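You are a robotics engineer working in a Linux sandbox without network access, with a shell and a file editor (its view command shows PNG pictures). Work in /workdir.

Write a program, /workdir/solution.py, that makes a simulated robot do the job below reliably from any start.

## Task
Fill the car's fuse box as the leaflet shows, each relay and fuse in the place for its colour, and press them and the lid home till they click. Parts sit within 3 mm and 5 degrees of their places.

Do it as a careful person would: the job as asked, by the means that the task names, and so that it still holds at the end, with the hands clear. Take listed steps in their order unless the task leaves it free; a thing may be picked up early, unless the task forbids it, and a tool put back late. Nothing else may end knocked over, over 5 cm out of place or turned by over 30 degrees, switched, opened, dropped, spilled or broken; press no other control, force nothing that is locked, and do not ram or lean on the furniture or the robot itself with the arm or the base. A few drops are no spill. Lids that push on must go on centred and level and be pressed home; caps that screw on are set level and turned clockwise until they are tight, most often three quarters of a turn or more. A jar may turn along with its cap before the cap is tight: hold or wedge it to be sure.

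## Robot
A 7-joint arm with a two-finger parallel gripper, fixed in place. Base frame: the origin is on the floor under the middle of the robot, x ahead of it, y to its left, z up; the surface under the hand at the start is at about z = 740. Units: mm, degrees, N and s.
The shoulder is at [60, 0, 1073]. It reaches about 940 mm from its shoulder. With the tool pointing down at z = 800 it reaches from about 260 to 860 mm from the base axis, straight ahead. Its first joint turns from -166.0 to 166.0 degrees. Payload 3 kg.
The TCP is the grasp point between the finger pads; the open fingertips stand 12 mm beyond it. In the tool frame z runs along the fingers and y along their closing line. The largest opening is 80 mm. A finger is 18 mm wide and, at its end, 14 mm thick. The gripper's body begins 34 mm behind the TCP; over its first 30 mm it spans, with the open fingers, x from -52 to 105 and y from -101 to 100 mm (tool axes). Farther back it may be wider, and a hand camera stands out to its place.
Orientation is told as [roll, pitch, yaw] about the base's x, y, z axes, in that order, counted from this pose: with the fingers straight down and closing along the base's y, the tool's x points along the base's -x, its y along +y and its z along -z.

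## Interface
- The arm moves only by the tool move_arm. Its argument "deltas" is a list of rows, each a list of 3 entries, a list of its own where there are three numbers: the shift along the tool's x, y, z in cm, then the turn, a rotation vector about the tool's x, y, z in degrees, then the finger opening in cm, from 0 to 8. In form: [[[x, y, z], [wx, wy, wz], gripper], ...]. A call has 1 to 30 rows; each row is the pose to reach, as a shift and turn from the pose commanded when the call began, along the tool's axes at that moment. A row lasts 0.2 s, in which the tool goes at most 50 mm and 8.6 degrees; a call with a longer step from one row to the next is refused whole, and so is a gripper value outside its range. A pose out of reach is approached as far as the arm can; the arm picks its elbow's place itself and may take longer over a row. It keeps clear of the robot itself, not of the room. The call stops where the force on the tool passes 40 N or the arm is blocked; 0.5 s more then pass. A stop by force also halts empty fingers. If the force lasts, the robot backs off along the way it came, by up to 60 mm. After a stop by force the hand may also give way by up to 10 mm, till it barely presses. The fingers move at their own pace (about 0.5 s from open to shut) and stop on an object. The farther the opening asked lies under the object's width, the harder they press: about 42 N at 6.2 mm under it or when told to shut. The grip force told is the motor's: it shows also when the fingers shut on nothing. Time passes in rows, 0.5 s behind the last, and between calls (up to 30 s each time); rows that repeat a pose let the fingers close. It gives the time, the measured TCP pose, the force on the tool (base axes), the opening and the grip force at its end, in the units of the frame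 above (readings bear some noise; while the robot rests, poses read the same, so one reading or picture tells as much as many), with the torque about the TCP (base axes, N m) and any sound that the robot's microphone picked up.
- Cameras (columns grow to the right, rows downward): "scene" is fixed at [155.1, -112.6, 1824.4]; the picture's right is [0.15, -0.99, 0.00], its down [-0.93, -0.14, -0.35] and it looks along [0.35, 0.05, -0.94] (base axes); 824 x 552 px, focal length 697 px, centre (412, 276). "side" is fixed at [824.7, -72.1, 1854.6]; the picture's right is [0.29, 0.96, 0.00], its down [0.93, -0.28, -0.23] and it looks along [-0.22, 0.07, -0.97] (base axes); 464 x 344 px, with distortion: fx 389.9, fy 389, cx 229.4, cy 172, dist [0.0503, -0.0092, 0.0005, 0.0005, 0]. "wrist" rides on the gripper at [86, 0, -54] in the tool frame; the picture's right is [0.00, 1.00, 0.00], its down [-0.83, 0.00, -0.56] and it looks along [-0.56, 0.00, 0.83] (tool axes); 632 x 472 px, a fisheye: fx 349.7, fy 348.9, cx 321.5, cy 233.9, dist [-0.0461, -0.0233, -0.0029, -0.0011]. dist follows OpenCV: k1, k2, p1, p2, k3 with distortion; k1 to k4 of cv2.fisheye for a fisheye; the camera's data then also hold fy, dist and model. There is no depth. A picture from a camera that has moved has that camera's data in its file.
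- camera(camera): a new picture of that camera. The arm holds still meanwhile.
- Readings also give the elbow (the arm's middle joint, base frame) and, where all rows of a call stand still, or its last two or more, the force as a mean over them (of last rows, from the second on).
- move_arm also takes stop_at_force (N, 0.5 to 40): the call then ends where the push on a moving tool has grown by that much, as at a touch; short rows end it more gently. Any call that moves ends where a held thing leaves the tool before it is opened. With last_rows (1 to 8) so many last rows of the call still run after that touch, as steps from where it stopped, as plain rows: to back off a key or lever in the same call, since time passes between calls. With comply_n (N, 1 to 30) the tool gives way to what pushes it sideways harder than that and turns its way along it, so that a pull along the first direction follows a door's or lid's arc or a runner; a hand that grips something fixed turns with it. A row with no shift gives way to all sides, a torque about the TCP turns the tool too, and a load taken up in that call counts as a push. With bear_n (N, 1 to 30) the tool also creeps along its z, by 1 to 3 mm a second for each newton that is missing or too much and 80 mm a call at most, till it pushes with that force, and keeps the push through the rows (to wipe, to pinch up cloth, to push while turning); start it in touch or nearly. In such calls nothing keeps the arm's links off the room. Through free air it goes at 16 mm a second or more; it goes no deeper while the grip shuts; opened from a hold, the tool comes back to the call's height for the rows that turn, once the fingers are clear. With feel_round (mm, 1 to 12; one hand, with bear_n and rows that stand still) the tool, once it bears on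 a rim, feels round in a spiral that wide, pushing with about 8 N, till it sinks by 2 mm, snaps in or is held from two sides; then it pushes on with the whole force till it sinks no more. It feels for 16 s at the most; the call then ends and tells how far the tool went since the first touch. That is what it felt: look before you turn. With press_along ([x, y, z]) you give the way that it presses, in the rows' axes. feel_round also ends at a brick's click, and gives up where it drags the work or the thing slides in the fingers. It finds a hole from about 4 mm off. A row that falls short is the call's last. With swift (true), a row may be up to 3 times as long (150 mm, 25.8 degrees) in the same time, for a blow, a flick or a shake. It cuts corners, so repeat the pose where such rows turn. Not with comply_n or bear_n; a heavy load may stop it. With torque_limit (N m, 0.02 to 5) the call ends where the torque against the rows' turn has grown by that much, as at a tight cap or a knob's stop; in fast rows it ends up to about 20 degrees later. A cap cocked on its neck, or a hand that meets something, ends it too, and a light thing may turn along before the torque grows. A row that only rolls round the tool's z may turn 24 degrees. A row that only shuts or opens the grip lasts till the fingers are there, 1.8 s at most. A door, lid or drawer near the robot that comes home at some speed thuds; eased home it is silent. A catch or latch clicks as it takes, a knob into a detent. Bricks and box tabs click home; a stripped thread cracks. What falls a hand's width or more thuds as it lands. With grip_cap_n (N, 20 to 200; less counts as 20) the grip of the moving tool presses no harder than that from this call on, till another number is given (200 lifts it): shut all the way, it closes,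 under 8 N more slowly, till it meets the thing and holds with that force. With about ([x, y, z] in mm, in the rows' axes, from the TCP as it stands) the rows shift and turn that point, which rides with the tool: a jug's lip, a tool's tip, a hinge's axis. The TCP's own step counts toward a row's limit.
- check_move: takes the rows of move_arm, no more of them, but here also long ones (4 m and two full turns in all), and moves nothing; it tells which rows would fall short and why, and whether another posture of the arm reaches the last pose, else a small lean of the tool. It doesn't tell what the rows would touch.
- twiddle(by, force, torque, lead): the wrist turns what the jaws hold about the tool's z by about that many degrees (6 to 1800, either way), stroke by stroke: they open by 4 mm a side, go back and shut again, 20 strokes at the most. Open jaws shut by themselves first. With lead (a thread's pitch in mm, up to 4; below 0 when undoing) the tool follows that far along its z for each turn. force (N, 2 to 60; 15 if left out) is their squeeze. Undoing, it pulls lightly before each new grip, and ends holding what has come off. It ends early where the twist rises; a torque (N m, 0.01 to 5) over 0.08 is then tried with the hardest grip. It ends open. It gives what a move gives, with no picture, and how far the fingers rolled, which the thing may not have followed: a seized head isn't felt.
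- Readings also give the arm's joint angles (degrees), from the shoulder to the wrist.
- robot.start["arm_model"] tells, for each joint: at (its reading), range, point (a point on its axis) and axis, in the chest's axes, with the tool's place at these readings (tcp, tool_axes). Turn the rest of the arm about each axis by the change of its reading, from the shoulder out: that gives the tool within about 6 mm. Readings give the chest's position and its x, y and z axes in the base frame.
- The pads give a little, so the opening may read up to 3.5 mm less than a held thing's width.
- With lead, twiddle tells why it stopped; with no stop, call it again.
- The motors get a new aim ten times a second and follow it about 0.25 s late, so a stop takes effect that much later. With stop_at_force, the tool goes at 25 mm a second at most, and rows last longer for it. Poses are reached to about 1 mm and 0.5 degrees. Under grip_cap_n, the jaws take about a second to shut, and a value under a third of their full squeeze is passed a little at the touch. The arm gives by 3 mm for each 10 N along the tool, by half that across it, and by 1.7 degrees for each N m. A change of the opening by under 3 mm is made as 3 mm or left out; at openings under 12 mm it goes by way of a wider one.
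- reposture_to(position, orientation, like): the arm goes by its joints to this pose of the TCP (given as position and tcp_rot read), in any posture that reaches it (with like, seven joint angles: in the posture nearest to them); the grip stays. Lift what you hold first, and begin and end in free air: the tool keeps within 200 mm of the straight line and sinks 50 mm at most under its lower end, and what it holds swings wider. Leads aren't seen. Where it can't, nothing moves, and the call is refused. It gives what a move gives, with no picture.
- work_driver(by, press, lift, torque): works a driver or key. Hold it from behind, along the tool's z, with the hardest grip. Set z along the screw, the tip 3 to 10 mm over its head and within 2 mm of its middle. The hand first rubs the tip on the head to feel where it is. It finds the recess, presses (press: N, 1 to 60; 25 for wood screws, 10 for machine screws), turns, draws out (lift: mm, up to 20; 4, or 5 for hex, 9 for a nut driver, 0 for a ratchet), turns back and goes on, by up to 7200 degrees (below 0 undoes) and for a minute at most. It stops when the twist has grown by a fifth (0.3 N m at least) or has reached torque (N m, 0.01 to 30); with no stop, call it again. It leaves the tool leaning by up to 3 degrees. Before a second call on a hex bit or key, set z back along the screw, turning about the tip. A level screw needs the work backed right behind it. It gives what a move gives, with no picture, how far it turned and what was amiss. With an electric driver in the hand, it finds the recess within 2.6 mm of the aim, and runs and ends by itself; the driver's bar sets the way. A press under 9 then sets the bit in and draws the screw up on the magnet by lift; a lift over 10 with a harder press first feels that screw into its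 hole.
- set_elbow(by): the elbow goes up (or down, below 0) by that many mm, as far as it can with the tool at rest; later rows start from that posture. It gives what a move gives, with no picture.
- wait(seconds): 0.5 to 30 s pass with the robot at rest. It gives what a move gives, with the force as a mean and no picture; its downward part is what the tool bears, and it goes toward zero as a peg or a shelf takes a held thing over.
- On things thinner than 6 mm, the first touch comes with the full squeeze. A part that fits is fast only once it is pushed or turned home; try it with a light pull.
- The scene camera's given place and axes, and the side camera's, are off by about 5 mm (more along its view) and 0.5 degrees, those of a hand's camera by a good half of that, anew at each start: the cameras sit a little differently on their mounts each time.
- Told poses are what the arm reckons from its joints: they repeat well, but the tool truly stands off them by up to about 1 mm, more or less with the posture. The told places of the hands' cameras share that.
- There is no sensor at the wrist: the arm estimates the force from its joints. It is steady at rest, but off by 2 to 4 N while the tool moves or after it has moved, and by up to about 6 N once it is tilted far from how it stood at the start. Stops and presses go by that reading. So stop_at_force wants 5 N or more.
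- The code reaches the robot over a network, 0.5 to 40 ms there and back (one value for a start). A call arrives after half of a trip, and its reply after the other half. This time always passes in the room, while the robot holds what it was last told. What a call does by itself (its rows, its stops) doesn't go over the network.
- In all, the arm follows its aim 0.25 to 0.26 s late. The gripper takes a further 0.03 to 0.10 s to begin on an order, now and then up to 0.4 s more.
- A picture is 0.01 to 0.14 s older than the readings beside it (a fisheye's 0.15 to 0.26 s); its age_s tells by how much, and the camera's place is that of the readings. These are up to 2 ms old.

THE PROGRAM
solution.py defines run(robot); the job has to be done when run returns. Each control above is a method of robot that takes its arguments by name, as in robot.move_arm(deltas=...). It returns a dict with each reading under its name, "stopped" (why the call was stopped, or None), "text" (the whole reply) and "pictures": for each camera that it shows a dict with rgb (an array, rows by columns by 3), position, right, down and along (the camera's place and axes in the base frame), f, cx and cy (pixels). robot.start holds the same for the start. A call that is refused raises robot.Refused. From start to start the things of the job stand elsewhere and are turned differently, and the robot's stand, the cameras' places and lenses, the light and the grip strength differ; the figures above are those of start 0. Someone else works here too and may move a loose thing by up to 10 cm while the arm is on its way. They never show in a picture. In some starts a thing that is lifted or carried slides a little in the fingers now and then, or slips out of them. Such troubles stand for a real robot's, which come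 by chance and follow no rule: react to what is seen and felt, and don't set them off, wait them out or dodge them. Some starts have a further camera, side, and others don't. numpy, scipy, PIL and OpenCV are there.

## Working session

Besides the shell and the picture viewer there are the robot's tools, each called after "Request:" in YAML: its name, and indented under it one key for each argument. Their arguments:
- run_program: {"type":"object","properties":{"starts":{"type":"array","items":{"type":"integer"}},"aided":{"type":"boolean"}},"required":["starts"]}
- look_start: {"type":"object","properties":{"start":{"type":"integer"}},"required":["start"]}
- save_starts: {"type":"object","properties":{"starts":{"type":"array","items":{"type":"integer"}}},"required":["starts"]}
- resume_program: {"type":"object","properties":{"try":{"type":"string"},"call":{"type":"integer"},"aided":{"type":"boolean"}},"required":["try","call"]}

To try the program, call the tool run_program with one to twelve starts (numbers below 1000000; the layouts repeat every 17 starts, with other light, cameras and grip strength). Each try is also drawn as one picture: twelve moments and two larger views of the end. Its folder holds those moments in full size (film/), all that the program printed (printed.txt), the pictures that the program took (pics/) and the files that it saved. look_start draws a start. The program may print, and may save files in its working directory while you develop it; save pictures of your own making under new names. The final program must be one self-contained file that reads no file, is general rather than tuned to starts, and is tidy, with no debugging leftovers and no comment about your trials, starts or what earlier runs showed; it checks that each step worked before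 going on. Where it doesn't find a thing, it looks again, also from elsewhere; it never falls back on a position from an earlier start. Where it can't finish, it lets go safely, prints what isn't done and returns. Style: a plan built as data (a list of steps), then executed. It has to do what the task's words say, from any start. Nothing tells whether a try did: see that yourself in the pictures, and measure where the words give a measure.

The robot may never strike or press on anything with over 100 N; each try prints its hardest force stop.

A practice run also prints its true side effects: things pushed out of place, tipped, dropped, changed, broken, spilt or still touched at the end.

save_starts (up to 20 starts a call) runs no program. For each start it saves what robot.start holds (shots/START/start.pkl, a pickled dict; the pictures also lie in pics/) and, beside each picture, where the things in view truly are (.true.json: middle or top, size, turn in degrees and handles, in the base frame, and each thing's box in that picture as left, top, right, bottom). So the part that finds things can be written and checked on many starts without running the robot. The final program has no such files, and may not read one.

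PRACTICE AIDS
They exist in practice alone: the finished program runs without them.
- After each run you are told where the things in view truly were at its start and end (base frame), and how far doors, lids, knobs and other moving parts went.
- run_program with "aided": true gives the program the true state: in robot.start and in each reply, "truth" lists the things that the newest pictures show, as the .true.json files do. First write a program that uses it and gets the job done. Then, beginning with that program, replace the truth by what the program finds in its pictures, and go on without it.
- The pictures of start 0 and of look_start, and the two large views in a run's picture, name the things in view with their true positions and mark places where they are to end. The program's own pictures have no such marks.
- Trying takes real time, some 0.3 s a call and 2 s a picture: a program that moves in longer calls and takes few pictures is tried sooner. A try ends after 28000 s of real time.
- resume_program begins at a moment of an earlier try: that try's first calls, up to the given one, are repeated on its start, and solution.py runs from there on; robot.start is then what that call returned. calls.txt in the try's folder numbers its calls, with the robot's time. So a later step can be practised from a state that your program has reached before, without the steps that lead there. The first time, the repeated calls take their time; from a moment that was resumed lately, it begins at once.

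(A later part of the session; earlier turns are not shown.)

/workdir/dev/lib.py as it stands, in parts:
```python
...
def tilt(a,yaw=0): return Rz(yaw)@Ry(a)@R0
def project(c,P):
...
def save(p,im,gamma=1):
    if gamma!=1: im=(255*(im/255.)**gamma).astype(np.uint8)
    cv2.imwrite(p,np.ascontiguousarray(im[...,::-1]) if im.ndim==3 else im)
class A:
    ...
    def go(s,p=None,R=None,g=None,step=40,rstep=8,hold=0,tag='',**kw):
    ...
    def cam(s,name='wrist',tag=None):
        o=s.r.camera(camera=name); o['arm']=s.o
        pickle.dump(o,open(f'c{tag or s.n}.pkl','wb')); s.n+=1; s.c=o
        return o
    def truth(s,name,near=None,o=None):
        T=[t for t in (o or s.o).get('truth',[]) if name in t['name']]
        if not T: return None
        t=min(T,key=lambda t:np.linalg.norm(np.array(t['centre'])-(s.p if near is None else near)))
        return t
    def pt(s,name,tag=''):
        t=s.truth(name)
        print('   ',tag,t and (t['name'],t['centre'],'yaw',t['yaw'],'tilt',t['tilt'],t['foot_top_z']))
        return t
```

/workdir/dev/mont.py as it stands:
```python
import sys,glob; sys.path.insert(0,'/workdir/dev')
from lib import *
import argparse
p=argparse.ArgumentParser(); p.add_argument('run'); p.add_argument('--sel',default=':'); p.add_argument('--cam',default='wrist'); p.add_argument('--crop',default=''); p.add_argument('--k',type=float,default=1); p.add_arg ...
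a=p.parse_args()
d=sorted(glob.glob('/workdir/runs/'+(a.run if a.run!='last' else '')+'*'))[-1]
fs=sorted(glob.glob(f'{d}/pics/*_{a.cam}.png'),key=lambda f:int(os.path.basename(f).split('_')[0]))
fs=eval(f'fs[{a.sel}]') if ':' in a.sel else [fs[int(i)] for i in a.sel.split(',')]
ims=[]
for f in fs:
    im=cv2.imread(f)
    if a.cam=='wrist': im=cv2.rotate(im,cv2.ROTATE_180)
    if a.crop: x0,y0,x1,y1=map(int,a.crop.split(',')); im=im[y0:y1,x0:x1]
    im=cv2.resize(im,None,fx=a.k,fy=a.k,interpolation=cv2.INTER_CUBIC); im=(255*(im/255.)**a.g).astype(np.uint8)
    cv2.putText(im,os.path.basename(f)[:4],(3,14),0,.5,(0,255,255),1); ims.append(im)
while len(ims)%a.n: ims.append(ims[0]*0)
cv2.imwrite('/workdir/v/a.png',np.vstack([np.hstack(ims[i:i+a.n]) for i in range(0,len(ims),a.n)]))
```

Request:
resume_program:
  try: "runs/004_start0"
  call: 68
  aided: true

```text
start 0: the program ran to its end; ended at 185 s after 71 calls; force stops 3, the hardest at 40 N; side effects: none; picture: runs/005_start0/film.png
truly, at the start (base frame, mm): fuse box middle [605.0, 20.0, 765.0], turned -90.0 degrees; blue fuse middle [695.0, 279.0, 748.0], turned -3.0 degrees; orange fuse middle [456.0, 261.0, 744.0], turned -33.0 degrees; yellow fuse middle [645.0, 220.0, 767.0], turned -90.0 degrees; green fuse middle [524.0, 241.0, 744.0], turned -141.0 degrees; yellow fuse middle [585.0, 300.0, 767.0], turned -90.0 degrees; red fuse middle [645.0, 340.0, 767.0], turned -90.0 degrees; green fuse middle [695.0, 383.0, 744.0], turned 170.0 degrees; orange fuse middle [459.0, 173.0, 744.0], turned 27.0 degrees; white relay middle [489.0, -332.0, 750.0], turned -16.0 degrees; black relay middle [555.0, -165.0, 768.0], turned -90.0 degrees; blue relay middle [733.0, -133.0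, 756.0], turned 68.0 degrees; black relay middle [498.0, -380.0, 750.0], turned 162.0 degrees; green relay middle [555.0, -265.0, 768.0], turned -90.0 degrees; clear lid middle [713.0, -335.0, 777.0], turned -127.0 degrees; fuse stand middle [615.0, 280.0, 751.0], turned -90.0 degrees
truly, at the end (base frame, mm): fuse box middle [607.0, 20.0, 765.0], turned -90.0 degrees; blue fuse middle [695.0, 279.0, 748.0], turned -2.0 degrees; orange fuse middle [456.0, 261.0, 744.0], turned -33.0 degrees; yellow fuse middle [585.0, 52.0, 794.0], turned -90.0 degrees; green fuse middle [524.0, 241.0, 744.0], turned -141.0 degrees; yellow fuse middle [585.0, 300.0, 767.0], turned -90.0 degrees; red fuse middle [645.0, 340.0, 767.0], turned -90.0 degrees; green fuse middle [695.0, 383.0, 744.0], turned 170.0 degrees; orange fuse middle [459.0, 173.0, 744.0], turned 27.0 degrees; white relay middle [489.0, -332.0, 750.0], turned -16.0 degrees; black relay middle [612.0, -165.0, 768.0], turned -96.0 degrees; blue relay middle [750.0, -133.0, 750.0], turned -80.0 degrees; black relay middle [498.0, -380.0, 750.0], turned 162.0 degrees; green relay middle [640.0, -48.0, 797.0], turned -90.0 degrees; clear lid middle [748.0, -349.0, 777.0], turned -133.0 degrees; relay stand middle [677.0, -272.0, 750.0], turned -96.0 degrees
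nged by as much as was asked; t']
push t 159.3 [536.4, 20.0, 786.5] [0.1, 0.0, 90.0] F [-5.1, 1.1, 3.3] T [-0.2, -0.06, -0.13] w 0.0 23.4 
     ('fuse box', [605.0, 20.0, 765.0], 'yaw', -90.0, 'tilt', 0, [740.0, 790.0])
push t 160.5 [536.4, 20.0, 786.5] [0.1, 0.0, 90.0] F [-8.5, 0.5, 4.7] T [-0.21, -0.09, -0.09] w 0.0 23.5 
     ('fuse box', [605.0, 20.0, 765.0], 'yaw', -90.0, 'tilt', 0, [740.0, 790.0])
push t 161.6 [536.4, 19.9, 786.5] [0.2, 0.0, 90.1] F [-11.8, 2.3, 5.6] T [-0.18, -0.11, -0.1] w 0.0 23.6 
     ('fuse box', [605.0, 20.0, 765.0], 'yaw', -90.0, 'tilt', 0, [740.0, 790.0])
push t 162.7 [536.5, 19.9, 786.5] [0.3, -0.1, 90.1] F [-17.7, 1.7, 7.3] T [-0.17, -0.14, -0.11] w 0.0 23.7 
     ('fuse box', [605.0, 20.0, 765.0], 'yaw', -90.0, 'tilt', 0, [740.0, 790.0])
push t 163.8 [538.0, 20.0, 786.5] [0.3, 0.0, 90.0] F [-17.2, 1.9, 7.3] T [-0.18, -0.06, -0.16] w 0.0 23.9 
     ('fuse box', [607.0, 20.0, 765.0], 'yaw', -90.0, 'tilt', 0, [740.0, 790.0])
push t 164.8 [537.8, 20.0, 786.8] [0.3, 0.0, 90.0] F [-3.4, 1.4, 3.8] T [-0.21, -0.06, -0.14] w 0.0 0.0 ['stopped in row 3: the force on the tool passed its limit at 40 N (the readi']
     ('fuse box', [607.0, 20.0, 765.0], 'yaw', -90.0, 'tilt', 0, [740.0, 790.0])
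side t 176.1 [561.4, -215.0, 764.4] [0.3, 0.0, 90.0] F [-1.5, 1.2, 1.0] T [-0.18, -0.14, 0.01] w 0.0 0.0 
push t 177.3 [562.1, -215.0, 764.6] [0.3, 0.0, 90.0] F [-1.7, 1.2, 0.9] T [-0.12, -0.18, -0.01] w 0.0 0.0 
     ('relay stand', [670.0, -271.0, 750.0], 'yaw', -95.0, 'tilt', 0, [740.0, 761.0])
push t 178.4 [564.4, -214.5, 763.9] [0.3, 0.0, 90.0] F [-0.9, 1.0, 1.9] T [-0.01, -0.19, -0.03] w 0.0 0.0 
     ('relay stand', [672.0, -271.0, 750.0], 'yaw', -95.0, 'tilt', 0, [740.0, 761.0])
push t 179.5 [565.9, -215.1, 763.9] [0.3, -0.1, 90.0] F [-0.6, 1.3, 0.7] T [-0.12, -0.12, 0.02] w 0.0 0.0 
     ('relay stand', [673.0, -272.0, 750.0], 'yaw', -95.0, 'tilt', 0, [740.0, 761.0])
push t 180.6 [567.4, -215.0, 764.1] [0.3, -0.1, 90.0] F [-1.4, 0.6, 1.3] T [-0.08, -0.04, -0.01] w 0.0 0.1 
     ('relay stand', [675.0, -272.0, 750.0], 'yaw', -96.0, 'tilt', 0, [740.0, 761.0])
push t 181.8 [568.3, -214.8, 764.3] [0.3, -0.1, 90.0] F [-1.8, 0.4, 1.1] T [-0.06, -0.08, 0.06] w 0.0 0.1 
     ('relay stand', [675.0, -272.0, 750.0], 'yaw', -96.0, 'tilt', 0, [740.0, 761.0])
push t 182.9 [570.0, -214.4, 764.4] [0.3, -0.1, 90.0] F [-1.0, 1.2, 1.0] T [-0.17, -0.14, 0.0] w 0.0 0.0 
     ('relay stand', [677.0, -272.0, 750.0], 'yaw', -96.0, 'tilt', 0, [740.0, 761.0])
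```

```bash
cd /workdir; d=$(ls -d runs/* | tail -1); echo $d; cat $d/printed.txt | cut -c1-260 | head -60
```

```text
runs/005_start0
  servo [-0.9  0.8  0.2] -> [ 0.3 -0.4 -0.1]
  servo [ 0.3 -0.4 -0.1] -> [ 0.3 -0.4 -0.1]
  servo [ 0.3 -0.4 -0.1] -> [-0.9  0.5  0. ]
  servo [-0.9  0.5  0. ] -> [ 0.3 -0.2  0. ]
touch t 110.1 [582.1, 52.5, 823.7] [0.3, 0.1, 90.1] F [0.2, 0.7, 1.8] T [-0.01, -0.13, -0.07] w 0.0 20.2 ['stopped in row 11: the force on the tool changed by as much as was asked; t']
push t 111.3 [581.7, 52.1, 823.7] [0.3, 0.1, 90.0] F [0.6, 0.4, 3.6] T [0.01, -0.08, -0.1] w 0.0 20.0 
     ('yellow fuse', [582.0, 52.0, 795.0], 'yaw', -90.0, 'tilt', 0, [777.0, 812.0])
push t 112.4 [581.8, 52.1, 823.7] [0.3, 0.1, 90.0] F [-1.1, 0.2, 8.7] T [-0.01, -0.02, -0.09] w 0.0 20.3 
     ('yellow fuse', [582.0, 52.0, 795.0], 'yaw', -90.0, 'tilt', 0, [777.0, 812.0])
push t 113.5 [581.9, 52.1, 823.6] [0.3, 0.1, 90.0] F [-1.7, 0.2, 11.0] T [-0.05, 0.01, -0.08] w 0.0 20.3 
     ('yellow fuse', [582.0, 52.0, 794.0], 'yaw', -90.0, 'tilt', 1, [777.0, 812.0])
push t 114.7 [581.9, 52.1, 823.5] [0.3, 0.0, 90.0] F [-4.1, 0.1, 16.1] T [-0.06, 0.03, -0.06] w 0.0 20.0 
     ('yellow fuse', [582.0, 52.0, 794.0], 'yaw', -90.0, 'tilt', 0, [777.0, 812.0])
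push t 115.8 [581.8, 52.1, 823.5] [0.3, 0.0, 90.1] F [-5.1, -0.2, 18.6] T [-0.03, 0.01, -0.06] w 0.0 20.5 
     ('yellow fuse', [582.0, 52.0, 794.0], 'yaw', -90.0, 'tilt', 0, [777.0, 812.0])
push t 116.9 [581.8, 52.1, 823.4] [0.2, 0.0, 90.1] F [-6.9, -0.2, 23.1] T [-0.06, 0.03, -0.06] w 0.0 20.3 
     ('yellow fuse', [582.0, 52.0, 794.0], 'yaw', -90.0, 'tilt', 0, [777.0, 812.0])
push t 118.0 [581.6, 52.1, 823.3] [0.0, 0.0, 90.1] F [-8.1, -0.2, 25.8] T [-0.04, 0.0, -0.07] w 0.0 20.3 
     ('yellow fuse', [582.0, 52.0, 794.0], 'yaw', -90.0, 'tilt', 0, [777.0, 811.0])
push t 119.2 [581.6, 52.0, 823.3] [-0.1, 0.0, 90.1] F [-9.8, -0.2, 30.6] T [-0.06, 0.01, -0.06] w 0.0 20.2 
     ('yellow fuse', [582.0, 52.0, 794.0], 'yaw', -90.0, 'tilt', 0, [777.0, 811.0])
push t 120.3 [581.6, 52.0, 823.3] [-0.1, -0.1, 90.1] F [-10.6, -0.4, 33.3] T [-0.07, 0.05, -0.09] w 0.0 20.2 
     ('yellow fuse', [582.0, 52.0, 794.0], 'yaw', -90.0, 'tilt', 0, [777.0, 811.0])
     ('yellow fuse', [582.0, 52.0, 794.0], 'yaw', -90.0, 'tilt', 0, [777.0, 811.0])
  servo [0.5 0.9 1.2] -> [-0.2 -0.4  0. ]
  servo [-0.2 -0.4  0. ] -> [-0.1 -0.3  0. ]
  servo [-0.1 -0.3  0. ] -> [-0.1 -0.4  0. ]
  servo [-0.1 -0.4  0. ] -> [-0.3  0.8 -0.1]
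shut t 129.0 [555.4, -265.7, 788.0] [-0.2, -0.1, 90.0] F [0.8, 0.8, 3.3] T [0.12, -0.09, -0.02] w 27.2 28.4 
     ('green relay', [555.0, -264.0, 839.0], 'yaw', -90.0, 'tilt', 0, [820.0, 857.0])
  servo [ 1.   0.9 -0.4] -> [ 0.2 -0.8  0.8]
  servo [ 0.2 -0.8  0.8] -> [0.  0.5 0.2]
  servo [0.  0.5 0.2] -> [ 0.2 -0.6 -0.9]
  servo [ 0.2 -0.6 -0.9] -> [0.2 0.5 0.1]
     ('green relay', [637.0, -48.0, 815.0], 'yaw', -90.0, 'tilt', 0, [797.0, 834.0])
touch t 138.1 [637.7, -48.7, 818.5] [0.0, 0.1, 90.0] F [1.3, 1.1, -1.0] T [-0.08, -0.23, -0.17] w 27.2 27.8 ['stopped in row 11: the force on the tool changed by as much as was asked; t']
     ('green relay', [638.0, -48.0, 799.0], 'yaw', -90.0, 'tilt', 1, [780.0, 817.0])
push t 139.2 [637.4, -48.7, 818.5] [-0.2, 0.1, 90.0] F [3.8, 1.2, -0.2] T [-0.02, -0.29, -0.16] w 27.2 28.1 
     ('green relay', [638.0, -48.0, 799.0], 'yaw', -90.0, 'tilt', 0, [780.0, 817.0])
push t 140.3 [637.6, -48.7, 818.5] [0.0, 0.1, 90.0] F [0.9, 1.0, 3.4] T [-0.01, -0.17, -0.16] w 27.2 28.0 
     ('green relay', [638.0, -48.0, 799.0], 'yaw', -90.0, 'tilt', 1, [780.0, 817.0])
push t 141.5 [637.7, -48.7, 818.1] [0.0, 0.0, 90.0] F [0.1, 1.1, 7.4] T [0.0, -0.04, -0.09] w 27.2 27.8 
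     ('green relay', [638.0, -48.0, 798.0], 'yaw', -90.0, 'tilt', 0, [780.0, 817.0])
push t 142.6 [637.5, -48.8, 817.6] [-0.2, 0.0, 90.0] F [1.6, 1.4, 9.0] T [-0.01, -0.11, -0.1] w 27.2 28.1 
     ('green relay', [638.0, -48.0, 798.0], 'yaw', -90.0, 'tilt', 0, [780.0, 817.0])
push t 143.7 [637.5, -48.8, 817.1] [-0.2, 0.0, 90.0] F [1.4, 1.8, 10.7] T [-0.03, -0.07, -0.13] w 27.2 27.6 
     ('green relay', [638.0, -48.0, 798.0], 'yaw', -90.0, 'tilt', 0, [779.0, 816.0])
push t 144.8 [637.7, -48.8, 816.6] [-0.2, 0.0, 90.0] F [0.6, 1.8, 13.1] T [0.05, -0.05, -0.14] w 27.2 28.0 
     ('green relay', [638.0, -48.0, 797.0], 'yaw', -90.0, 'tilt', 0, [779.0, 816.0])
push t 146.0 [637.7, -48.8, 816.5] [-0.2, -0.1, 90.0] F [-0.8, 2.1, 16.2] T [0.06, -0.03, -0.13] w 27.2 27.8 
     ('green relay', [638.0, -48.0, 797.0], 'yaw', -90.0, 'tilt', 0, [778.0, 816.0])
push t 147.1 [637.6, -48.8, 816.4] [-0.3, -0.1, 90.0] F [-2.9, 2.8, 20.7] T [0.05, -0.07, -0.12] w 27.2 27.7 
     ('green relay', [638.0, -48.0, 797.0], 'yaw', -90.0, 'tilt', 0, [778.0, 815.0])
push t 148.2 [637.6, -48.8, 816.3] [-0.4, -0.1, 90.0] F [-3.9, 2.5, 22.9] T [0.07, -0.07, -0.12] w 27.2 27.9 
     ('green relay', [638.0, -48.0, 797.0], 'yaw', -90.0, 'tilt', 0, [778.0, 815.0])
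up t 150.9 [637.0, -48.5, 865.9] [0.1, -0.1, 90.0] F [-0.6, 1.6, 0.5] T [0.03, -0.14, -0.06] w 36.2 0.0 
     ('green relay', [638.0, -48.0, 797.0], 'yaw', -90.0, 'tilt', 0, [778.0, 816.0])
side t 158.2 [536.3, 19.9, 786.5] [0.4, 0.0, 90.1] F [-0.4, 2.0, 2.1] T [-0.22, -0.06, -0.09] w 0.0 23.6 ['stopped in row 21: the force on the tool changed by as much as was asked; t']
push t 159.3 [536.4, 20.0, 786.5] [0.1, 0.0, 90.0] F [-5.1, 1.1, 3.3] T [-0.2, -0.06, -0.13] w 0.0 23.4 
     ('fuse box', [605.0, 20.0, 765.0], 'yaw', -90.0, 'tilt', 0, [740.0, 790.0])
```

```bash
cd /workdir; python3 -c "
import pickle,glob
for f in sorted(glob.glob('runs/004_start0/c1[0-2].pkl'))+['runs/005_start0/c4.pkl']:
    o=pickle.load(open(f,'rb')); print(f); print(o['arm']['text']); print(o['arm'].keys())
"; grep -i -c click runs/00[45]*/printed.txt;  python3 dev/mont.py last --sel 0: --crop 120,20,510,330 --k 1.2 --n 4
```

```text
runs/004_start0/c10.pkl
t: 91.1
position: [581.8, 52.3, 828.9]
tcp_rot: [-0.2, -0.1, 90.1]
wrist_force: [0.8, 1.1, 1.8]
wrist_torque: [0.01, -0.05, -0.09]
grip_width: 28.4
grasp_force: 26.9
joint angles: [34.9, 23.3, -27.1, 131.7, 22.2, 28.9, -100.0]
elbow: [240.1, 79.0, 1333.9]
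joints allow a turn about the tool's z of: [240.0, -160.0]
chest position: [-0.1, -0.1, 1072.9]
chest axes: [[1.0, 0.0, 0.0], [0.0, 1.0, 0.0], [0.0, 0.0, 1.0]]
stops so far: 2, the hardest at 40 N
dict_keys(['stopped', 'text', 't', 'position', 'tcp_rot', 'wrist_force', 'wrist_torque', 'grip_width', 'grasp_force', 'joint angles', 'elbow', "joints allow a turn about the tool's z of", 'chest position', 'chest axes', 'stops so far', 'truth', 'pictures'])
runs/004_start0/c11.pkl
t: 93.2
position: [581.8, 52.4, 812.8]
tcp_rot: [-0.1, -0.1, 89.9]
wrist_force: [0.1, 1.1, 0.9]
wrist_torque: [0.02, -0.03, -0.24]
grip_width: 28.4
grasp_force: 26.5
joint angles: [33.3, 25.5, -25.2, 131.2, 23.8, 27.3, -101.0]
elbow: [249.0, 82.0, 1326.0]
joints allow a turn about the tool's z of: [250.0, -170.0]
chest position: [-0.1, -0.1, 1072.9]
chest axes: [[1.0, 0.0, 0.0], [0.0, 1.0, 0.0], [0.0, 0.0, 1.0]]
stops so far: 2, the hardest at 40 N
stopped in row 8: the force on the tool changed by as much as was asked; the commanded pose now lies on the row's line, as far along as the tool got
dict_keys(['stopped', 'text', 't', 'position', 'tcp_rot', 'wrist_force', 'wrist_torque', 'grip_width', 'grasp_force', 'joint angles', 'elbow', "joints allow a turn about the tool's z of", 'chest position', 'chest axes', 'stops so far', 'stopped in row 8', 'truth', 'pictures'])
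runs/004_start0/c12.pkl
t: 103.2
position: [580.0, 52.4, 862.6]
tcp_rot: [-0.2, 0.0, 89.9]
wrist_force: [0.1, 2.2, 0.1]
wrist_torque: [-0.19, -0.07, -0.06]
grip_width: 36.4
grasp_force: 0.0
joint angles: [36.3, 18.1, -29.4, 132.8, 16.5, 32.2, -95.8]
elbow: [217.9, 65.9, 1350.9]
joints allow a turn about the tool's z of: [240.0, -120.0]
chest position: [0.2, -0.0, 1073.0]
chest axes: [[1.0, 0.0, 0.0], [0.0, 1.0, 0.0], [0.0, 0.0, 1.0]]
stops so far: 2, the hardest at 40 N
dict_keys(['stopped', 'text', 't', 'position', 'tcp_rot', 'wrist_force', 'wrist_torque', 'grip_width', 'grasp_force', 'joint angles', 'elbow', "joints allow a turn about the tool's z of", 'chest position', 'chest axes', 'stops so far', 'truth', 'pictures'])
runs/005_start0/c4.pkl
t: 138.1
position: [637.7, -48.7, 818.5]
tcp_rot: [0.0, 0.1, 90.0]
wrist_force: [1.3, 1.1, -1.0]
wrist_torque: [-0.08, -0.23, -0.17]
grip_width: 27.2
grasp_force: 27.8
joint angles: [21.6, 31.7, -25.7, 119.6, 24.0, 33.7, -111.1]
elbow: [286.1, 50.9, 1302.9]
joints allow a turn about the tool's z of: [250.0, -150.0]
chest position: [0.1, -0.1, 1073.1]
chest axes: [[1.0, 0.0, -0.0001], [0.0, 1.0, 0.0], [0.0001, 0.0, 1.0]]
stops so far: 2, the hardest at 40 N
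stopped in row 11: the force on the tool changed by as much as was asked; the commanded pose now lies on the row's line, as far along as the tool got
dict_keys(['stopped', 'text', 't', 'position', 'tcp_rot', 'wrist_force', 'wrist_torque', 'grip_width', 'grasp_force', 'joint angles', 'elbow', "joints allow a turn about the tool's z of", 'chest position', 'chest axes', 'stops so far', 'stopped in row 11', 'truth', 'pictures'])
runs/004_start0/printed.txt:0
runs/005_start0/printed.txt:0
```

View /workdir/v/a.png

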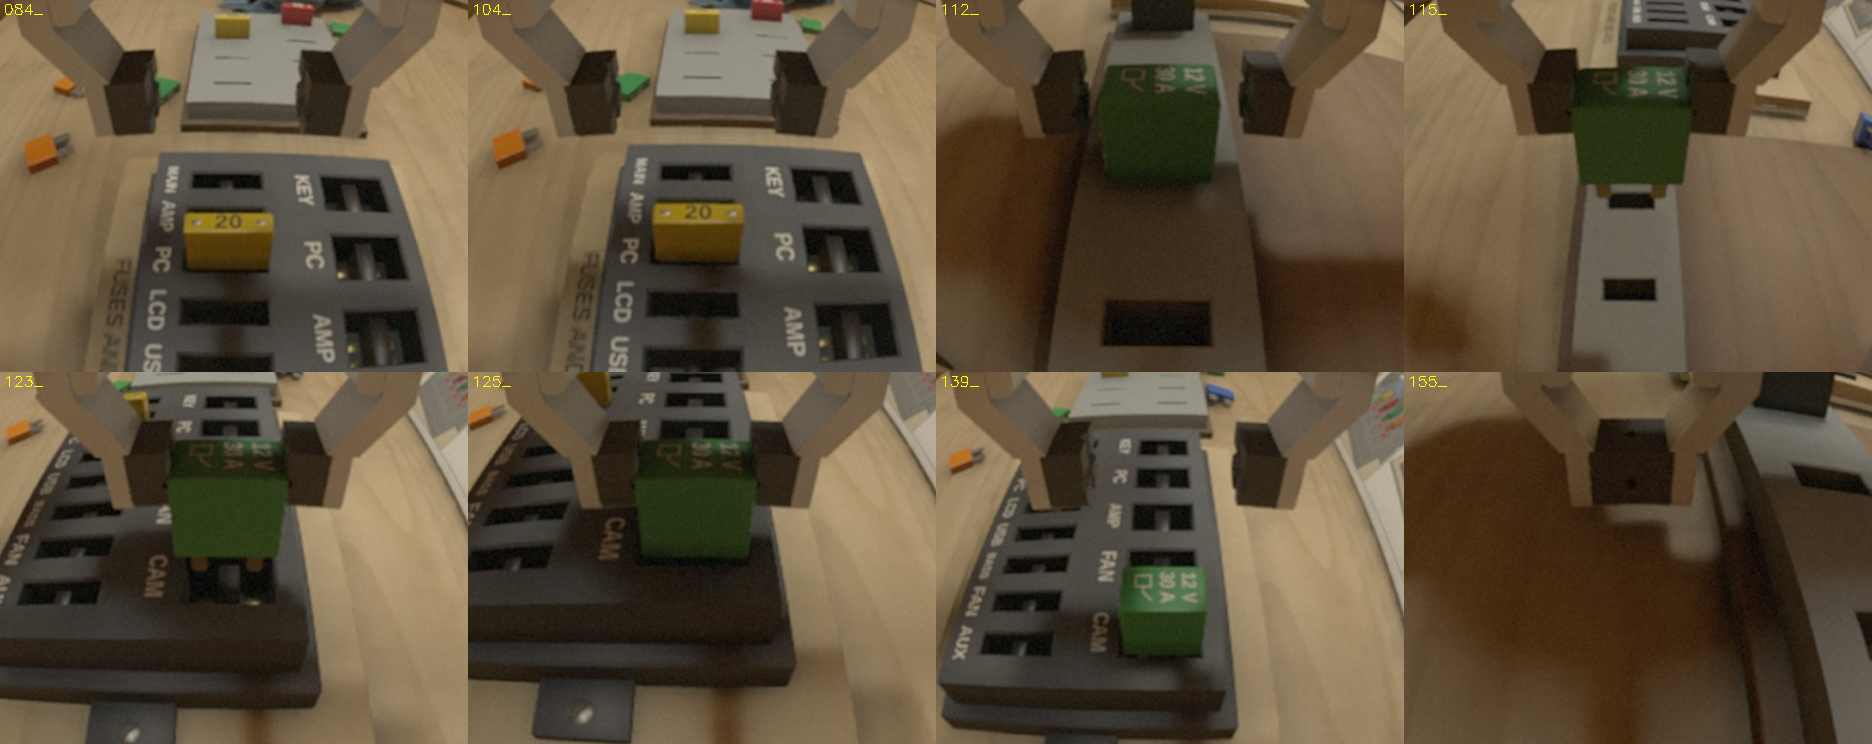

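```bash
cd /workdir; cat > solution.py <<'EOF'
import sys; sys.path.insert(0,'/workdir/dev')
from lib import *
def run(robot):
    a=A(robot); a.verbose=False; a.g=2.0; a.p=np.array([582,51.5,828.]); a.R=tilt(0,90)
    for dx,dy in ((-1,0),(-2,0),(-1,-1),(-2,-1),(1,0)):
        a.go([582+dx,51.5+dy,816],hold=1)
        a.go([582+dx,51.5+dy,809],step=1,hold=2,tag=f'{dx} {dy}'); a.pt('yellow fuse')
        a.go([582+dx,51.5+dy,804],step=1,hold=2,tag=f'{dx} {dy}'); a.pt('yellow fuse')
        a.go([582+dx,51.5+dy,816],step=1,hold=2,tag=f'  pull'); a.pt('yellow fuse')
    a.go([581,51.5,814],hold=1)
    o=robot.move_arm(deltas=[[[0,0,0],[0,0,0],2.0]]*5,bear_n=28,feel_round=3); print(o['text']); a.o=o; a.pt('yellow fuse'); a.cam()
EOF
```

```text
(no output)
```

Request:
resume_program:
  try: "runs/004_start0"
  call: 59
  aided: true

```text
start 0: the program ran to its end; ended at 144 s after 23 calls; force stops 2, the hardest at 40 N; side effects: fb fuse is still touched; picture: runs/006_start0/film.png
truly, at the start (base frame, mm): fuse box middle [605.0, 20.0, 765.0], turned -90.0 degrees; blue fuse middle [695.0, 279.0, 748.0], turned -3.0 degrees; orange fuse middle [456.0, 261.0, 744.0], turned -33.0 degrees; yellow fuse middle [645.0, 220.0, 767.0], turned -90.0 degrees; green fuse middle [524.0, 241.0, 744.0], turned -141.0 degrees; yellow fuse middle [585.0, 300.0, 767.0], turned -90.0 degrees; red fuse middle [645.0, 340.0, 767.0], turned -90.0 degrees; green fuse middle [695.0, 383.0, 744.0], turned 170.0 degrees; orange fuse middle [459.0, 173.0, 744.0], turned 27.0 degrees; white relay middle [489.0, -332.0, 750.0], turned -16.0 degrees; black relay middle [555.0, -165.0, 768.0], turned -90.0 degrees; blue relay middle [733.0, -133.0, 756.0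], turned 68.0 degrees; black relay middle [498.0, -380.0, 750.0], turned 162.0 degrees; green relay middle [555.0, -265.0, 768.0], turned -90.0 degrees; clear lid middle [713.0, -335.0, 777.0], turned -127.0 degrees; fuse stand middle [615.0, 280.0, 751.0], turned -90.0 degrees
truly, at the end (base frame, mm): fuse box middle [605.0, 20.0, 765.0], turned -90.0 degrees; blue fuse middle [695.0, 279.0, 748.0], turned -2.0 degrees; orange fuse middle [456.0, 261.0, 744.0], turned -33.0 degrees; yellow fuse middle [580.0, 52.0, 792.0], turned -90.0 degrees; green fuse middle [524.0, 241.0, 744.0], turned -141.0 degrees; yellow fuse middle [585.0, 300.0, 767.0], turned -90.0 degrees; red fuse middle [645.0, 340.0, 767.0], turned -90.0 degrees; green fuse middle [695.0, 383.0, 744.0], turned 170.0 degrees; orange fuse middle [459.0, 173.0, 744.0], turned 27.0 degrees; white relay middle [489.0, -332.0, 750.0], turned -16.0 degrees; black relay middle [555.0, -165.0, 768.0], turned -90.0 degrees; blue relay middle [733.0, -133.0, 756.0], turned 68.0 degrees; black relay middle [498.0, -380.0, 750.0], turned 162.0 degrees; green relay middle [555.0, -265.0, 768.0], turned -90.0 degrees; clear lid middle [713.0, -335.0, 777.0], turned -127.0 degrees; fuse stand middle [615.0, 280.0, 751.0], turned -90.0 degrees
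'tilt', 1, [782.0, 817.0])
-1 -1 t 111.6 [580.9, 52.4, 813.1] [-0.3, -0.2, 90.0] F [1.8, 2.2, 8.0] T [-0.04, 0.11, -0.16] w 28.4 26.6 
     ('yellow fuse', [581.0, 52.0, 795.0], 'yaw', -90.0, 'tilt', 1, [778.0, 813.0])
-1 -1 t 113.5 [581.0, 52.4, 812.0] [-0.4, -0.2, 90.0] F [-1.7, 1.8, 17.6] T [-0.07, 0.11, -0.15] w 28.4 26.4 
     ('yellow fuse', [582.0, 52.0, 794.0], 'yaw', -90.0, 'tilt', 1, [776.0, 811.0])
  pull t 116.9 [580.3, 52.3, 817.8] [-0.1, -0.3, 90.1] F [2.2, 4.2, 0.8] T [-0.03, 0.02, -0.23] w 28.4 26.2 
     ('yellow fuse', [581.0, 52.0, 800.0], 'yaw', -90.0, 'tilt', 1, [782.0, 817.0])
-2 -1 t 120.1 [579.8, 52.6, 812.9] [-0.1, -0.1, 90.0] F [0.0, 2.3, 8.4] T [-0.05, -0.1, -0.11] w 28.4 26.6 
     ('yellow fuse', [580.0, 52.0, 795.0], 'yaw', -90.0, 'tilt', 1, [778.0, 812.0])
-2 -1 t 122.1 [580.1, 52.4, 811.6] [-0.3, -0.1, 90.0] F [-0.4, 2.6, 15.8] T [-0.13, -0.09, -0.09] w 28.4 27.2 
     ('yellow fuse', [580.0, 52.0, 793.0], 'yaw', -90.0, 'tilt', 1, [776.0, 811.0])
  pull t 125.4 [578.8, 52.3, 815.4] [0.0, -0.3, 90.1] F [1.7, 4.4, -1.2] T [0.11, -0.04, -0.05] w 28.4 26.2 
     ('yellow fuse', [579.0, 52.0, 797.0], 'yaw', -90.0, 'tilt', 1, [780.0, 815.0])
1 0 t 128.6 [581.5, 52.5, 813.3] [0.2, -0.1, 90.0] F [-3.8, 1.9, 8.2] T [-0.19, 0.13, -0.06] w 28.4 26.3 
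     ('yellow fuse', [582.0, 52.0, 795.0], 'yaw', -90.0, 'tilt', 0, [778.0, 813.0])
1 0 t 130.6 [581.2, 52.4, 812.0] [0.0, -0.1, 90.0] F [-8.1, 2.0, 18.2] T [-0.23, 0.19, -0.07] w 28.4 26.6 
     ('yellow fuse', [582.0, 52.0, 794.0], 'yaw', -90.0, 'tilt', 1, [777.0, 811.0])
  pull t 133.9 [581.6, 52.5, 814.7] [0.1, -0.1, 90.0] F [-2.1, 1.8, -3.6] T [-0.15, 0.02, -0.07] w 28.4 26.2 
     ('yellow fuse', [582.0, 52.0, 797.0], 'yaw', -90.0, 'tilt', 1, [780.0, 814.0])
t: 144.5
position: [579.7, 53.4, 809.2]
tcp_rot: [0.0, -0.2, 90.0]
wrist_force: [-1.4, 0.5, -3.0]
mean force: [-0.45, -0.58, 8.38]
wrist_torque: [0.06, -0.12, -0.1]
grip_width: 28.4
grasp_force: 26.6
joint angles: [31.9, 25.6, -23.7, 131.5, 23.1, 26.7, -100.5]
elbow: [250.9, 79.9, 1325.0]
joints allow a turn about the tool's z of: [250.0, -170.0]
the tool went since the first touch: [-1.3, 0.8, -4.0]
chest position: [-0.1, -0.1, 1072.9]
chest axes: [[1.0, 0.0, 0.0], [0.0, 1.0, 0.0], [0.0, 0.0, 1.0]]
stops so far: 2, the hardest at 40 N
stopped in row 5: it sank and bears again, or is held from two sides; the commanded pose is now the measured one
     ('yellow fuse', [580.0, 52.0, 792.0], 'yaw', -90.0, 'tilt', 2, [774.0, 809.0])
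```

```bash
cd /workdir; head -20 runs/006*/printed.txt; grep -il "click\|sound" -r runs/00[3-6]*/*.txt
```

```text
-1 0 t 94.6 [580.8, 52.5, 813.1] [-0.2, 0.0, 89.9] F [-1.1, -0.2, 8.7] T [-0.11, 0.0, -0.14] w 28.4 26.3 
     ('yellow fuse', [581.0, 52.0, 795.0], 'yaw', -90.0, 'tilt', 1, [778.0, 812.0])
-1 0 t 96.5 [581.2, 52.5, 811.4] [-0.4, -0.1, 89.9] F [-2.6, -0.2, 17.0] T [-0.13, -0.08, -0.14] w 28.4 26.2 
     ('yellow fuse', [582.0, 52.0, 793.0], 'yaw', -90.0, 'tilt', 1, [776.0, 811.0])
  pull t 99.8 [580.6, 52.5, 817.1] [-0.1, -0.1, 90.0] F [-0.1, 0.5, 2.0] T [-0.08, -0.14, -0.19] w 28.4 26.9 
     ('yellow fuse', [581.0, 52.0, 799.0], 'yaw', -90.0, 'tilt', 1, [782.0, 817.0])
-2 0 t 103.1 [580.2, 52.7, 812.6] [-0.2, 0.1, 89.9] F [-0.5, -1.0, 9.3] T [-0.24, 0.0, -0.12] w 28.4 26.8 
     ('yellow fuse', [581.0, 52.0, 795.0], 'yaw', -90.0, 'tilt', 1, [777.0, 812.0])
-2 0 t 105.0 [580.3, 52.8, 808.6] [-0.4, 0.0, 89.9] F [1.9, -1.3, 9.8] T [-0.14, 0.07, -0.15] w 28.4 26.1 ['heard: snap']
     ('yellow fuse', [581.0, 52.0, 791.0], 'yaw', -90.0, 'tilt', 1, [773.0, 808.0])
  pull t 108.4 [579.6, 52.5, 817.6] [-0.1, -0.1, 90.0] F [0.9, 1.2, 1.8] T [-0.15, 0.04, -0.29] w 28.4 26.5 ['heard: pop']
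     ('yellow fuse', [580.0, 52.0, 800.0], 'yaw', -90.0, 'tilt', 1, [782.0, 817.0])
-1 -1 t 111.6 [580.9, 52.4, 813.1] [-0.3, -0.2, 90.0] F [1.8, 2.2, 8.0] T [-0.04, 0.11, -0.16] w 28.4 26.6 
     ('yellow fuse', [581.0, 52.0, 795.0], 'yaw', -90.0, 'tilt', 1, [778.0, 813.0])
-1 -1 t 113.5 [581.0, 52.4, 812.0] [-0.4, -0.2, 90.0] F [-1.7, 1.8, 17.6] T [-0.07, 0.11, -0.15] w 28.4 26.4 
     ('yellow fuse', [582.0, 52.0, 794.0], 'yaw', -90.0, 'tilt', 1, [776.0, 811.0])
  pull t 116.9 [580.3, 52.3, 817.8] [-0.1, -0.3, 90.1] F [2.2, 4.2, 0.8] T [-0.03, 0.02, -0.23] w 28.4 26.2 
     ('yellow fuse', [581.0, 52.0, 800.0], 'yaw', -90.0, 'tilt', 1, [782.0, 817.0])
-2 -1 t 120.1 [579.8, 52.6, 812.9] [-0.1, -0.1, 90.0] F [0.0, 2.3, 8.4] T [-0.05, -0.1, -0.11] w 28.4 26.6 
     ('yellow fuse', [580.0, 52.0, 795.0], 'yaw', -90.0, 'tilt', 1, [778.0, 812.0])
```

```bash
cd /workdir; cat > solution.py <<'EOF'
import sys; sys.path.insert(0,'/workdir/dev')
from lib import *
def brief(a,tag):
    o=a.o; t=a.truth(a.nm)
    print(tag,o['position'],o['tcp_rot'],'F',o['wrist_force'],o.get('heard',''),'|',t['centre'],t['tilt'],t['foot_top_z'],'STOP' if o['stopped'] else '')
def run(robot):
    a=A(robot); a.verbose=False; a.g=2.0; a.p=np.array([582,51.5,828.]); a.R=tilt(0,90); a.nm='yellow fuse'
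    a.go([580,52.5,816],hold=1)
    for z in np.arange(815,800,-1.):
        a.go([580,52.5,z],hold=1); brief(a,f'z {z}')
    for z in np.arange(803,816,2.):
        a.go([580,52.5,z],hold=1); brief(a,f'z {z}')
    for dx,dy in ((0,0),(1,0),(2,0),(3,0),(-1,0),(-2,0),(-3,0),(0,1),(0,2),(0,3),(0,-1),(0,-2),(0,-3)):
        a.go([580+dx,52.5+dy,832],step=5); a.go([580+dx,52.5+dy,816],step=5,hold=1); brief(a,f'{dx} {dy} pre ')
        a.go([580+dx,52.5+dy,801],step=1.5,hold=1); brief(a,f'      push')
        a.go([580+dx,52.5+dy,820],step=3)
EOF
```

```text
(no output)
```

Request:
resume_program:
  try: "runs/004_start0"
  call: 59
  aided: true

```text
start 0: the program ran to its end; ended at 209 s after 75 calls; force stops 0; side effects: fb fuse is still touched; picture: runs/007_start0/film.png
truly, at the start (base frame, mm): fuse box middle [605.0, 20.0, 765.0], turned -90.0 degrees; blue fuse middle [695.0, 279.0, 748.0], turned -3.0 degrees; orange fuse middle [456.0, 261.0, 744.0], turned -33.0 degrees; yellow fuse middle [645.0, 220.0, 767.0], turned -90.0 degrees; green fuse middle [524.0, 241.0, 744.0], turned -141.0 degrees; yellow fuse middle [585.0, 300.0, 767.0], turned -90.0 degrees; red fuse middle [645.0, 340.0, 767.0], turned -90.0 degrees; green fuse middle [695.0, 383.0, 744.0], turned 170.0 degrees; orange fuse middle [459.0, 173.0, 744.0], turned 27.0 degrees; white relay middle [489.0, -332.0, 750.0], turned -16.0 degrees; black relay middle [555.0, -165.0, 768.0], turned -90.0 degrees; blue relay middle [733.0, -133.0, 756.0], turned 68.0 degrees; black relay middle [498.0, -380.0, 750.0], turned 162.0 degrees; green relay middle [555.0, -265.0, 768.0], turned -90.0 degrees; clear lid middle [713.0, -335.0, 777.0], turned -127.0 degrees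; fuse stand middle [615.0, 280.0, 751.0], turned -90.0 degrees
truly, at the end (base frame, mm): fuse box middle [604.0, 20.0, 765.0], turned -90.0 degrees; blue fuse middle [695.0, 279.0, 748.0], turned -2.0 degrees; orange fuse middle [456.0, 261.0, 744.0], turned -33.0 degrees; yellow fuse middle [579.0, 50.0, 809.0], turned -90.0 degrees; green fuse middle [524.0, 241.0, 744.0], turned -141.0 degrees; yellow fuse middle [585.0, 300.0, 767.0], turned -90.0 degrees; red fuse middle [645.0, 340.0, 767.0], turned -90.0 degrees; green fuse middle [695.0, 383.0, 744.0], turned 170.0 degrees; orange fuse middle [459.0, 173.0, 744.0], turned 27.0 degrees; white relay middle [489.0, -332.0, 750.0], turned -16.0 degrees; black relay middle [555.0, -165.0, 768.0], turned -90.0 degrees; blue relay middle [733.0, -133.0, 756.0], turned 68.0 degrees; black relay middle [498.0, -380.0, 750.0], turned 162.0 degrees; green relay middle [555.0, -265.0, 768.0], turned -90.0 degrees; clear lid middle [713.0, -335.0, 777.0], turned -127.0 degrees; fuse stand middle [615.0, 280.0, 751.0], turned -90.0 degrees
-0.2, 27.1]  | [581.0, 52.0, 794.0] 2 [776.0, 811.0] 
2 0 pre  [580.9, 53.0, 817.8] [-0.1, -0.1, 90.0] F [-1.0, 0.7, 3.0]  | [581.0, 52.0, 800.0] 2 [782.0, 817.0] 
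      push [580.9, 52.9, 811.5] [-0.4, -0.1, 90.1] F [-9.4, -1.6, 25.9]  | [581.0, 52.0, 794.0] 2 [776.0, 811.0] 
3 0 pre  [582.5, 53.4, 820.1] [0.0, -0.1, 90.0] F [-1.9, 0.6, 8.9]  | [583.0, 52.0, 802.0] 2 [785.0, 820.0] 
      push [581.5, 53.2, 806.7] [-0.3, -0.2, 90.1] F [-5.7, -0.2, 12.6]  | [582.0, 52.0, 795.0] 3 [777.0, 812.0] 
-1 0 pre  [578.4, 53.1, 817.5] [-0.3, -0.1, 90.0] F [-1.5, 1.9, 0.4]  | [579.0, 52.0, 805.0] 3 [788.0, 823.0] 
      push [579.1, 53.3, 806.5] [-0.4, -0.2, 90.1] F [-0.5, 1.6, 11.2]  | [579.0, 52.0, 794.0] 3 [777.0, 812.0] 
-2 0 pre  [577.0, 52.8, 817.2] [-0.3, -0.1, 90.1] F [-0.4, 1.0, 0.9]  | [577.0, 52.0, 805.0] 3 [788.0, 822.0] 
      push [578.6, 53.2, 806.7] [-0.4, -0.2, 90.0] F [1.8, 2.2, 10.2]  | [579.0, 52.0, 795.0] 3 [777.0, 812.0] 
-3 0 pre  [576.7, 52.9, 817.2] [-0.2, -0.1, 90.0] F [2.3, 1.3, 3.5]  | [577.0, 52.0, 805.0] 3 [788.0, 822.0] 
      push [577.1, 53.2, 813.8] [-0.4, -0.1, 90.0] F [-7.1, 1.3, 30.7]  | [577.0, 52.0, 802.0] 4 [784.0, 820.0] 
0 1 pre  [579.2, 54.2, 816.8] [0.0, -0.1, 90.0] F [-0.1, 1.1, 0.8]  | [580.0, 53.0, 805.0] 4 [788.0, 822.0] 
      push [580.0, 53.8, 806.4] [-0.2, -0.1, 90.1] F [-2.2, 1.0, 9.3]  | [580.0, 52.0, 795.0] 4 [777.0, 812.0] 
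0 2 pre  [579.1, 55.7, 816.9] [0.0, -0.1, 90.0] F [0.2, 1.2, 0.7]  | [579.0, 54.0, 805.0] 4 [788.0, 823.0] 
      push [579.9, 54.4, 806.6] [-0.3, 0.0, 90.0] F [0.6, -1.7, 10.6]  | [580.0, 53.0, 795.0] 5 [777.0, 812.0] 
0 3 pre  [578.9, 56.4, 817.3] [0.0, -0.1, 90.0] F [1.3, 0.8, 1.8]  | [579.0, 55.0, 805.0] 5 [788.0, 823.0] 
      push [579.9, 55.9, 806.4] [-0.1, -0.2, 90.0] F [-2.9, 1.2, 12.0]  | [580.0, 55.0, 795.0] 5 [777.0, 812.0] 
0 -1 pre  [579.4, 52.2, 816.8] [0.0, -0.1, 90.0] F [-0.3, 0.4, 0.9]  | [580.0, 50.0, 805.0] 5 [787.0, 822.0] 
      push [579.6, 52.6, 805.3] [-0.1, -0.1, 90.0] F [0.0, -0.3, 8.3]  | [580.0, 51.0, 794.0] 1 [776.0, 811.0] 
0 -2 pre  [579.5, 51.0, 816.5] [0.0, -0.1, 90.0] F [0.7, -0.2, 0.9]  | [580.0, 50.0, 805.0] 1 [788.0, 822.0] 
      push [579.9, 51.6, 806.1] [-0.2, -0.1, 90.0] F [0.4, 1.3, 11.6]  | [580.0, 51.0, 794.0] 2 [777.0, 812.0] 
0 -3 pre  [579.0, 50.1, 816.9] [0.0, -0.1, 90.0] F [-0.4, 0.4, 1.9]  | [579.0, 49.0, 805.0] 2 [788.0, 822.0] 
      push [579.9, 50.8, 805.9] [-0.2, -0.1, 90.0] F [-0.1, 1.6, 12.0]  | [580.0, 50.0, 794.0] 4 [777.0, 812.0]
```

```bash
cd /workdir; d=$(ls -d runs/* | tail -1); head -24 $d/printed.txt
```

```text
z 815.0 [579.2, 52.9, 816.9] [-0.1, -0.1, 90.0] F [-1.0, 1.2, 4.0]  | [580.0, 52.0, 799.0] 2 [782.0, 816.0] 
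z 814.0 [579.3, 52.9, 816.4] [-0.1, -0.1, 90.0] F [-0.9, 0.9, 5.3]  | [580.0, 52.0, 798.0] 2 [781.0, 816.0] 
z 813.0 [579.5, 52.9, 816.3] [-0.1, -0.1, 90.0] F [-1.3, 1.1, 5.9]  | [580.0, 52.0, 798.0] 2 [781.0, 816.0] 
z 812.0 [579.8, 53.1, 814.4] [-0.2, -0.1, 90.0] F [-0.5, 1.0, 4.8]  | [580.0, 52.0, 796.0] 2 [779.0, 814.0] 
z 811.0 [579.7, 53.1, 814.2] [-0.3, -0.2, 90.0] F [0.4, 1.6, 5.4]  | [580.0, 52.0, 796.0] 2 [779.0, 814.0] 
z 810.0 [579.9, 53.0, 813.4] [-0.3, -0.2, 90.0] F [-0.2, 1.6, 7.5]  | [580.0, 52.0, 796.0] 2 [778.0, 813.0] 
z 809.0 [580.1, 53.0, 813.0] [-0.3, -0.2, 89.9] F [-1.4, 1.8, 8.6]  | [580.0, 52.0, 795.0] 2 [778.0, 813.0] 
z 808.0 [580.0, 52.8, 812.8] [-0.3, -0.2, 89.9] F [-1.3, 1.9, 9.9]  | [580.0, 52.0, 795.0] 2 [777.0, 812.0] 
z 807.0 [580.1, 52.7, 812.3] [-0.3, -0.2, 89.9] F [-2.0, 1.8, 12.1]  | [580.0, 52.0, 794.0] 2 [777.0, 812.0] 
z 806.0 [580.1, 52.9, 812.1] [-0.3, -0.2, 89.9] F [-2.7, 1.6, 12.7]  | [581.0, 52.0, 794.0] 2 [777.0, 812.0] 
z 805.0 [580.3, 52.9, 811.6] [-0.3, -0.2, 89.9] F [-2.6, 1.6, 14.3]  | [581.0, 52.0, 794.0] 2 [776.0, 811.0] 
z 804.0 [580.4, 53.0, 808.8] [-0.4, -0.2, 89.9] F [0.0, 1.5, 10.6]  | [581.0, 52.0, 791.0] 2 [773.0, 808.0] 
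z 803.0 [580.5, 53.0, 808.7] [-0.4, -0.2, 89.9] F [0.1, 1.4, 10.5] snap | [581.0, 52.0, 791.0] 2 [773.0, 808.0] 
z 802.0 [580.6, 52.9, 807.5] [-0.3, -0.2, 89.9] F [-0.7, 1.3, 10.5]  | [581.0, 52.0, 789.0] 2 [772.0, 807.0] 
z 801.0 [580.6, 52.9, 807.3] [-0.3, -0.2, 89.9] F [-1.3, 1.2, 12.3]  | [581.0, 52.0, 789.0] 2 [772.0, 807.0] 
z 803.0 [580.6, 52.9, 807.3] [-0.3, -0.2, 90.0] F [0.3, 1.1, 8.1]  | [581.0, 52.0, 789.0] 2 [772.0, 807.0] 
z 805.0 [580.6, 52.9, 807.3] [-0.3, -0.2, 90.0] F [2.2, 0.7, 3.9]  | [581.0, 52.0, 789.0] 2 [772.0, 807.0] 
z 807.0 [580.6, 52.9, 807.3] [-0.4, -0.2, 90.0] F [4.7, 1.2, -1.7]  | [581.0, 52.0, 789.0] 2 [772.0, 807.0] 
z 809.0 [580.5, 53.0, 807.5] [-0.4, -0.1, 89.9] F [5.3, -0.2, -3.7]  | [581.0, 52.0, 789.0] 2 [772.0, 807.0] 
z 811.0 [579.9, 52.7, 808.3] [-0.3, -0.2, 90.0] F [7.2, 1.7, -8.4]  | [580.0, 52.0, 790.0] 2 [773.0, 808.0] 
z 813.0 [579.4, 52.8, 809.4] [-0.3, -0.2, 90.0] F [6.3, 1.8, -8.6]  | [580.0, 52.0, 791.0] 2 [774.0, 809.0] 
z 815.0 [579.3, 52.8, 814.6] [-0.1, -0.1, 90.1] F [1.2, 1.4, -1.6]  | [580.0, 52.0, 797.0] 2 [779.0, 814.0] 
0 0 pre  [579.7, 52.8, 817.9] [-0.2, 0.0, 90.0] F [-0.4, 0.5, 2.1]  | [580.0, 52.0, 800.0] 2 [782.0, 817.0] 
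      push [579.8, 52.9, 807.2] [-0.3, 0.0, 90.0] F [-1.2, -2.2, 13.8] snap | [581.0, 52.0, 789.0] 2 [772.0, 807.0] 
```

```bash
cd /workdir; python3 -c "
import sys; sys.path.insert(0,'dev')
from lib import *
ims=[]
for i in range(8):
    o=pickle.load(open(f'runs/004_start0/c{i}.pkl','rb')); c=list(o['pictures'].values())[0]
    uv=project(c,np.array(o['arm']['position'])+[0,0,30]).astype(int); r=130 if i%2==0 else 65
    im=cv2.copyMakeBorder(c['rgb'],r,r,r,r,0)[uv[1]:uv[1]+2*r,uv[0]:uv[0]+2*r]
    ims.append(cv2.resize(im,(450,450),interpolation=cv2.INTER_CUBIC))
save('v/a.png',np.vstack([np.hstack(ims[0::2]),np.hstack(ims[1::2])]),.8)
"
```

```text
(no output)
```

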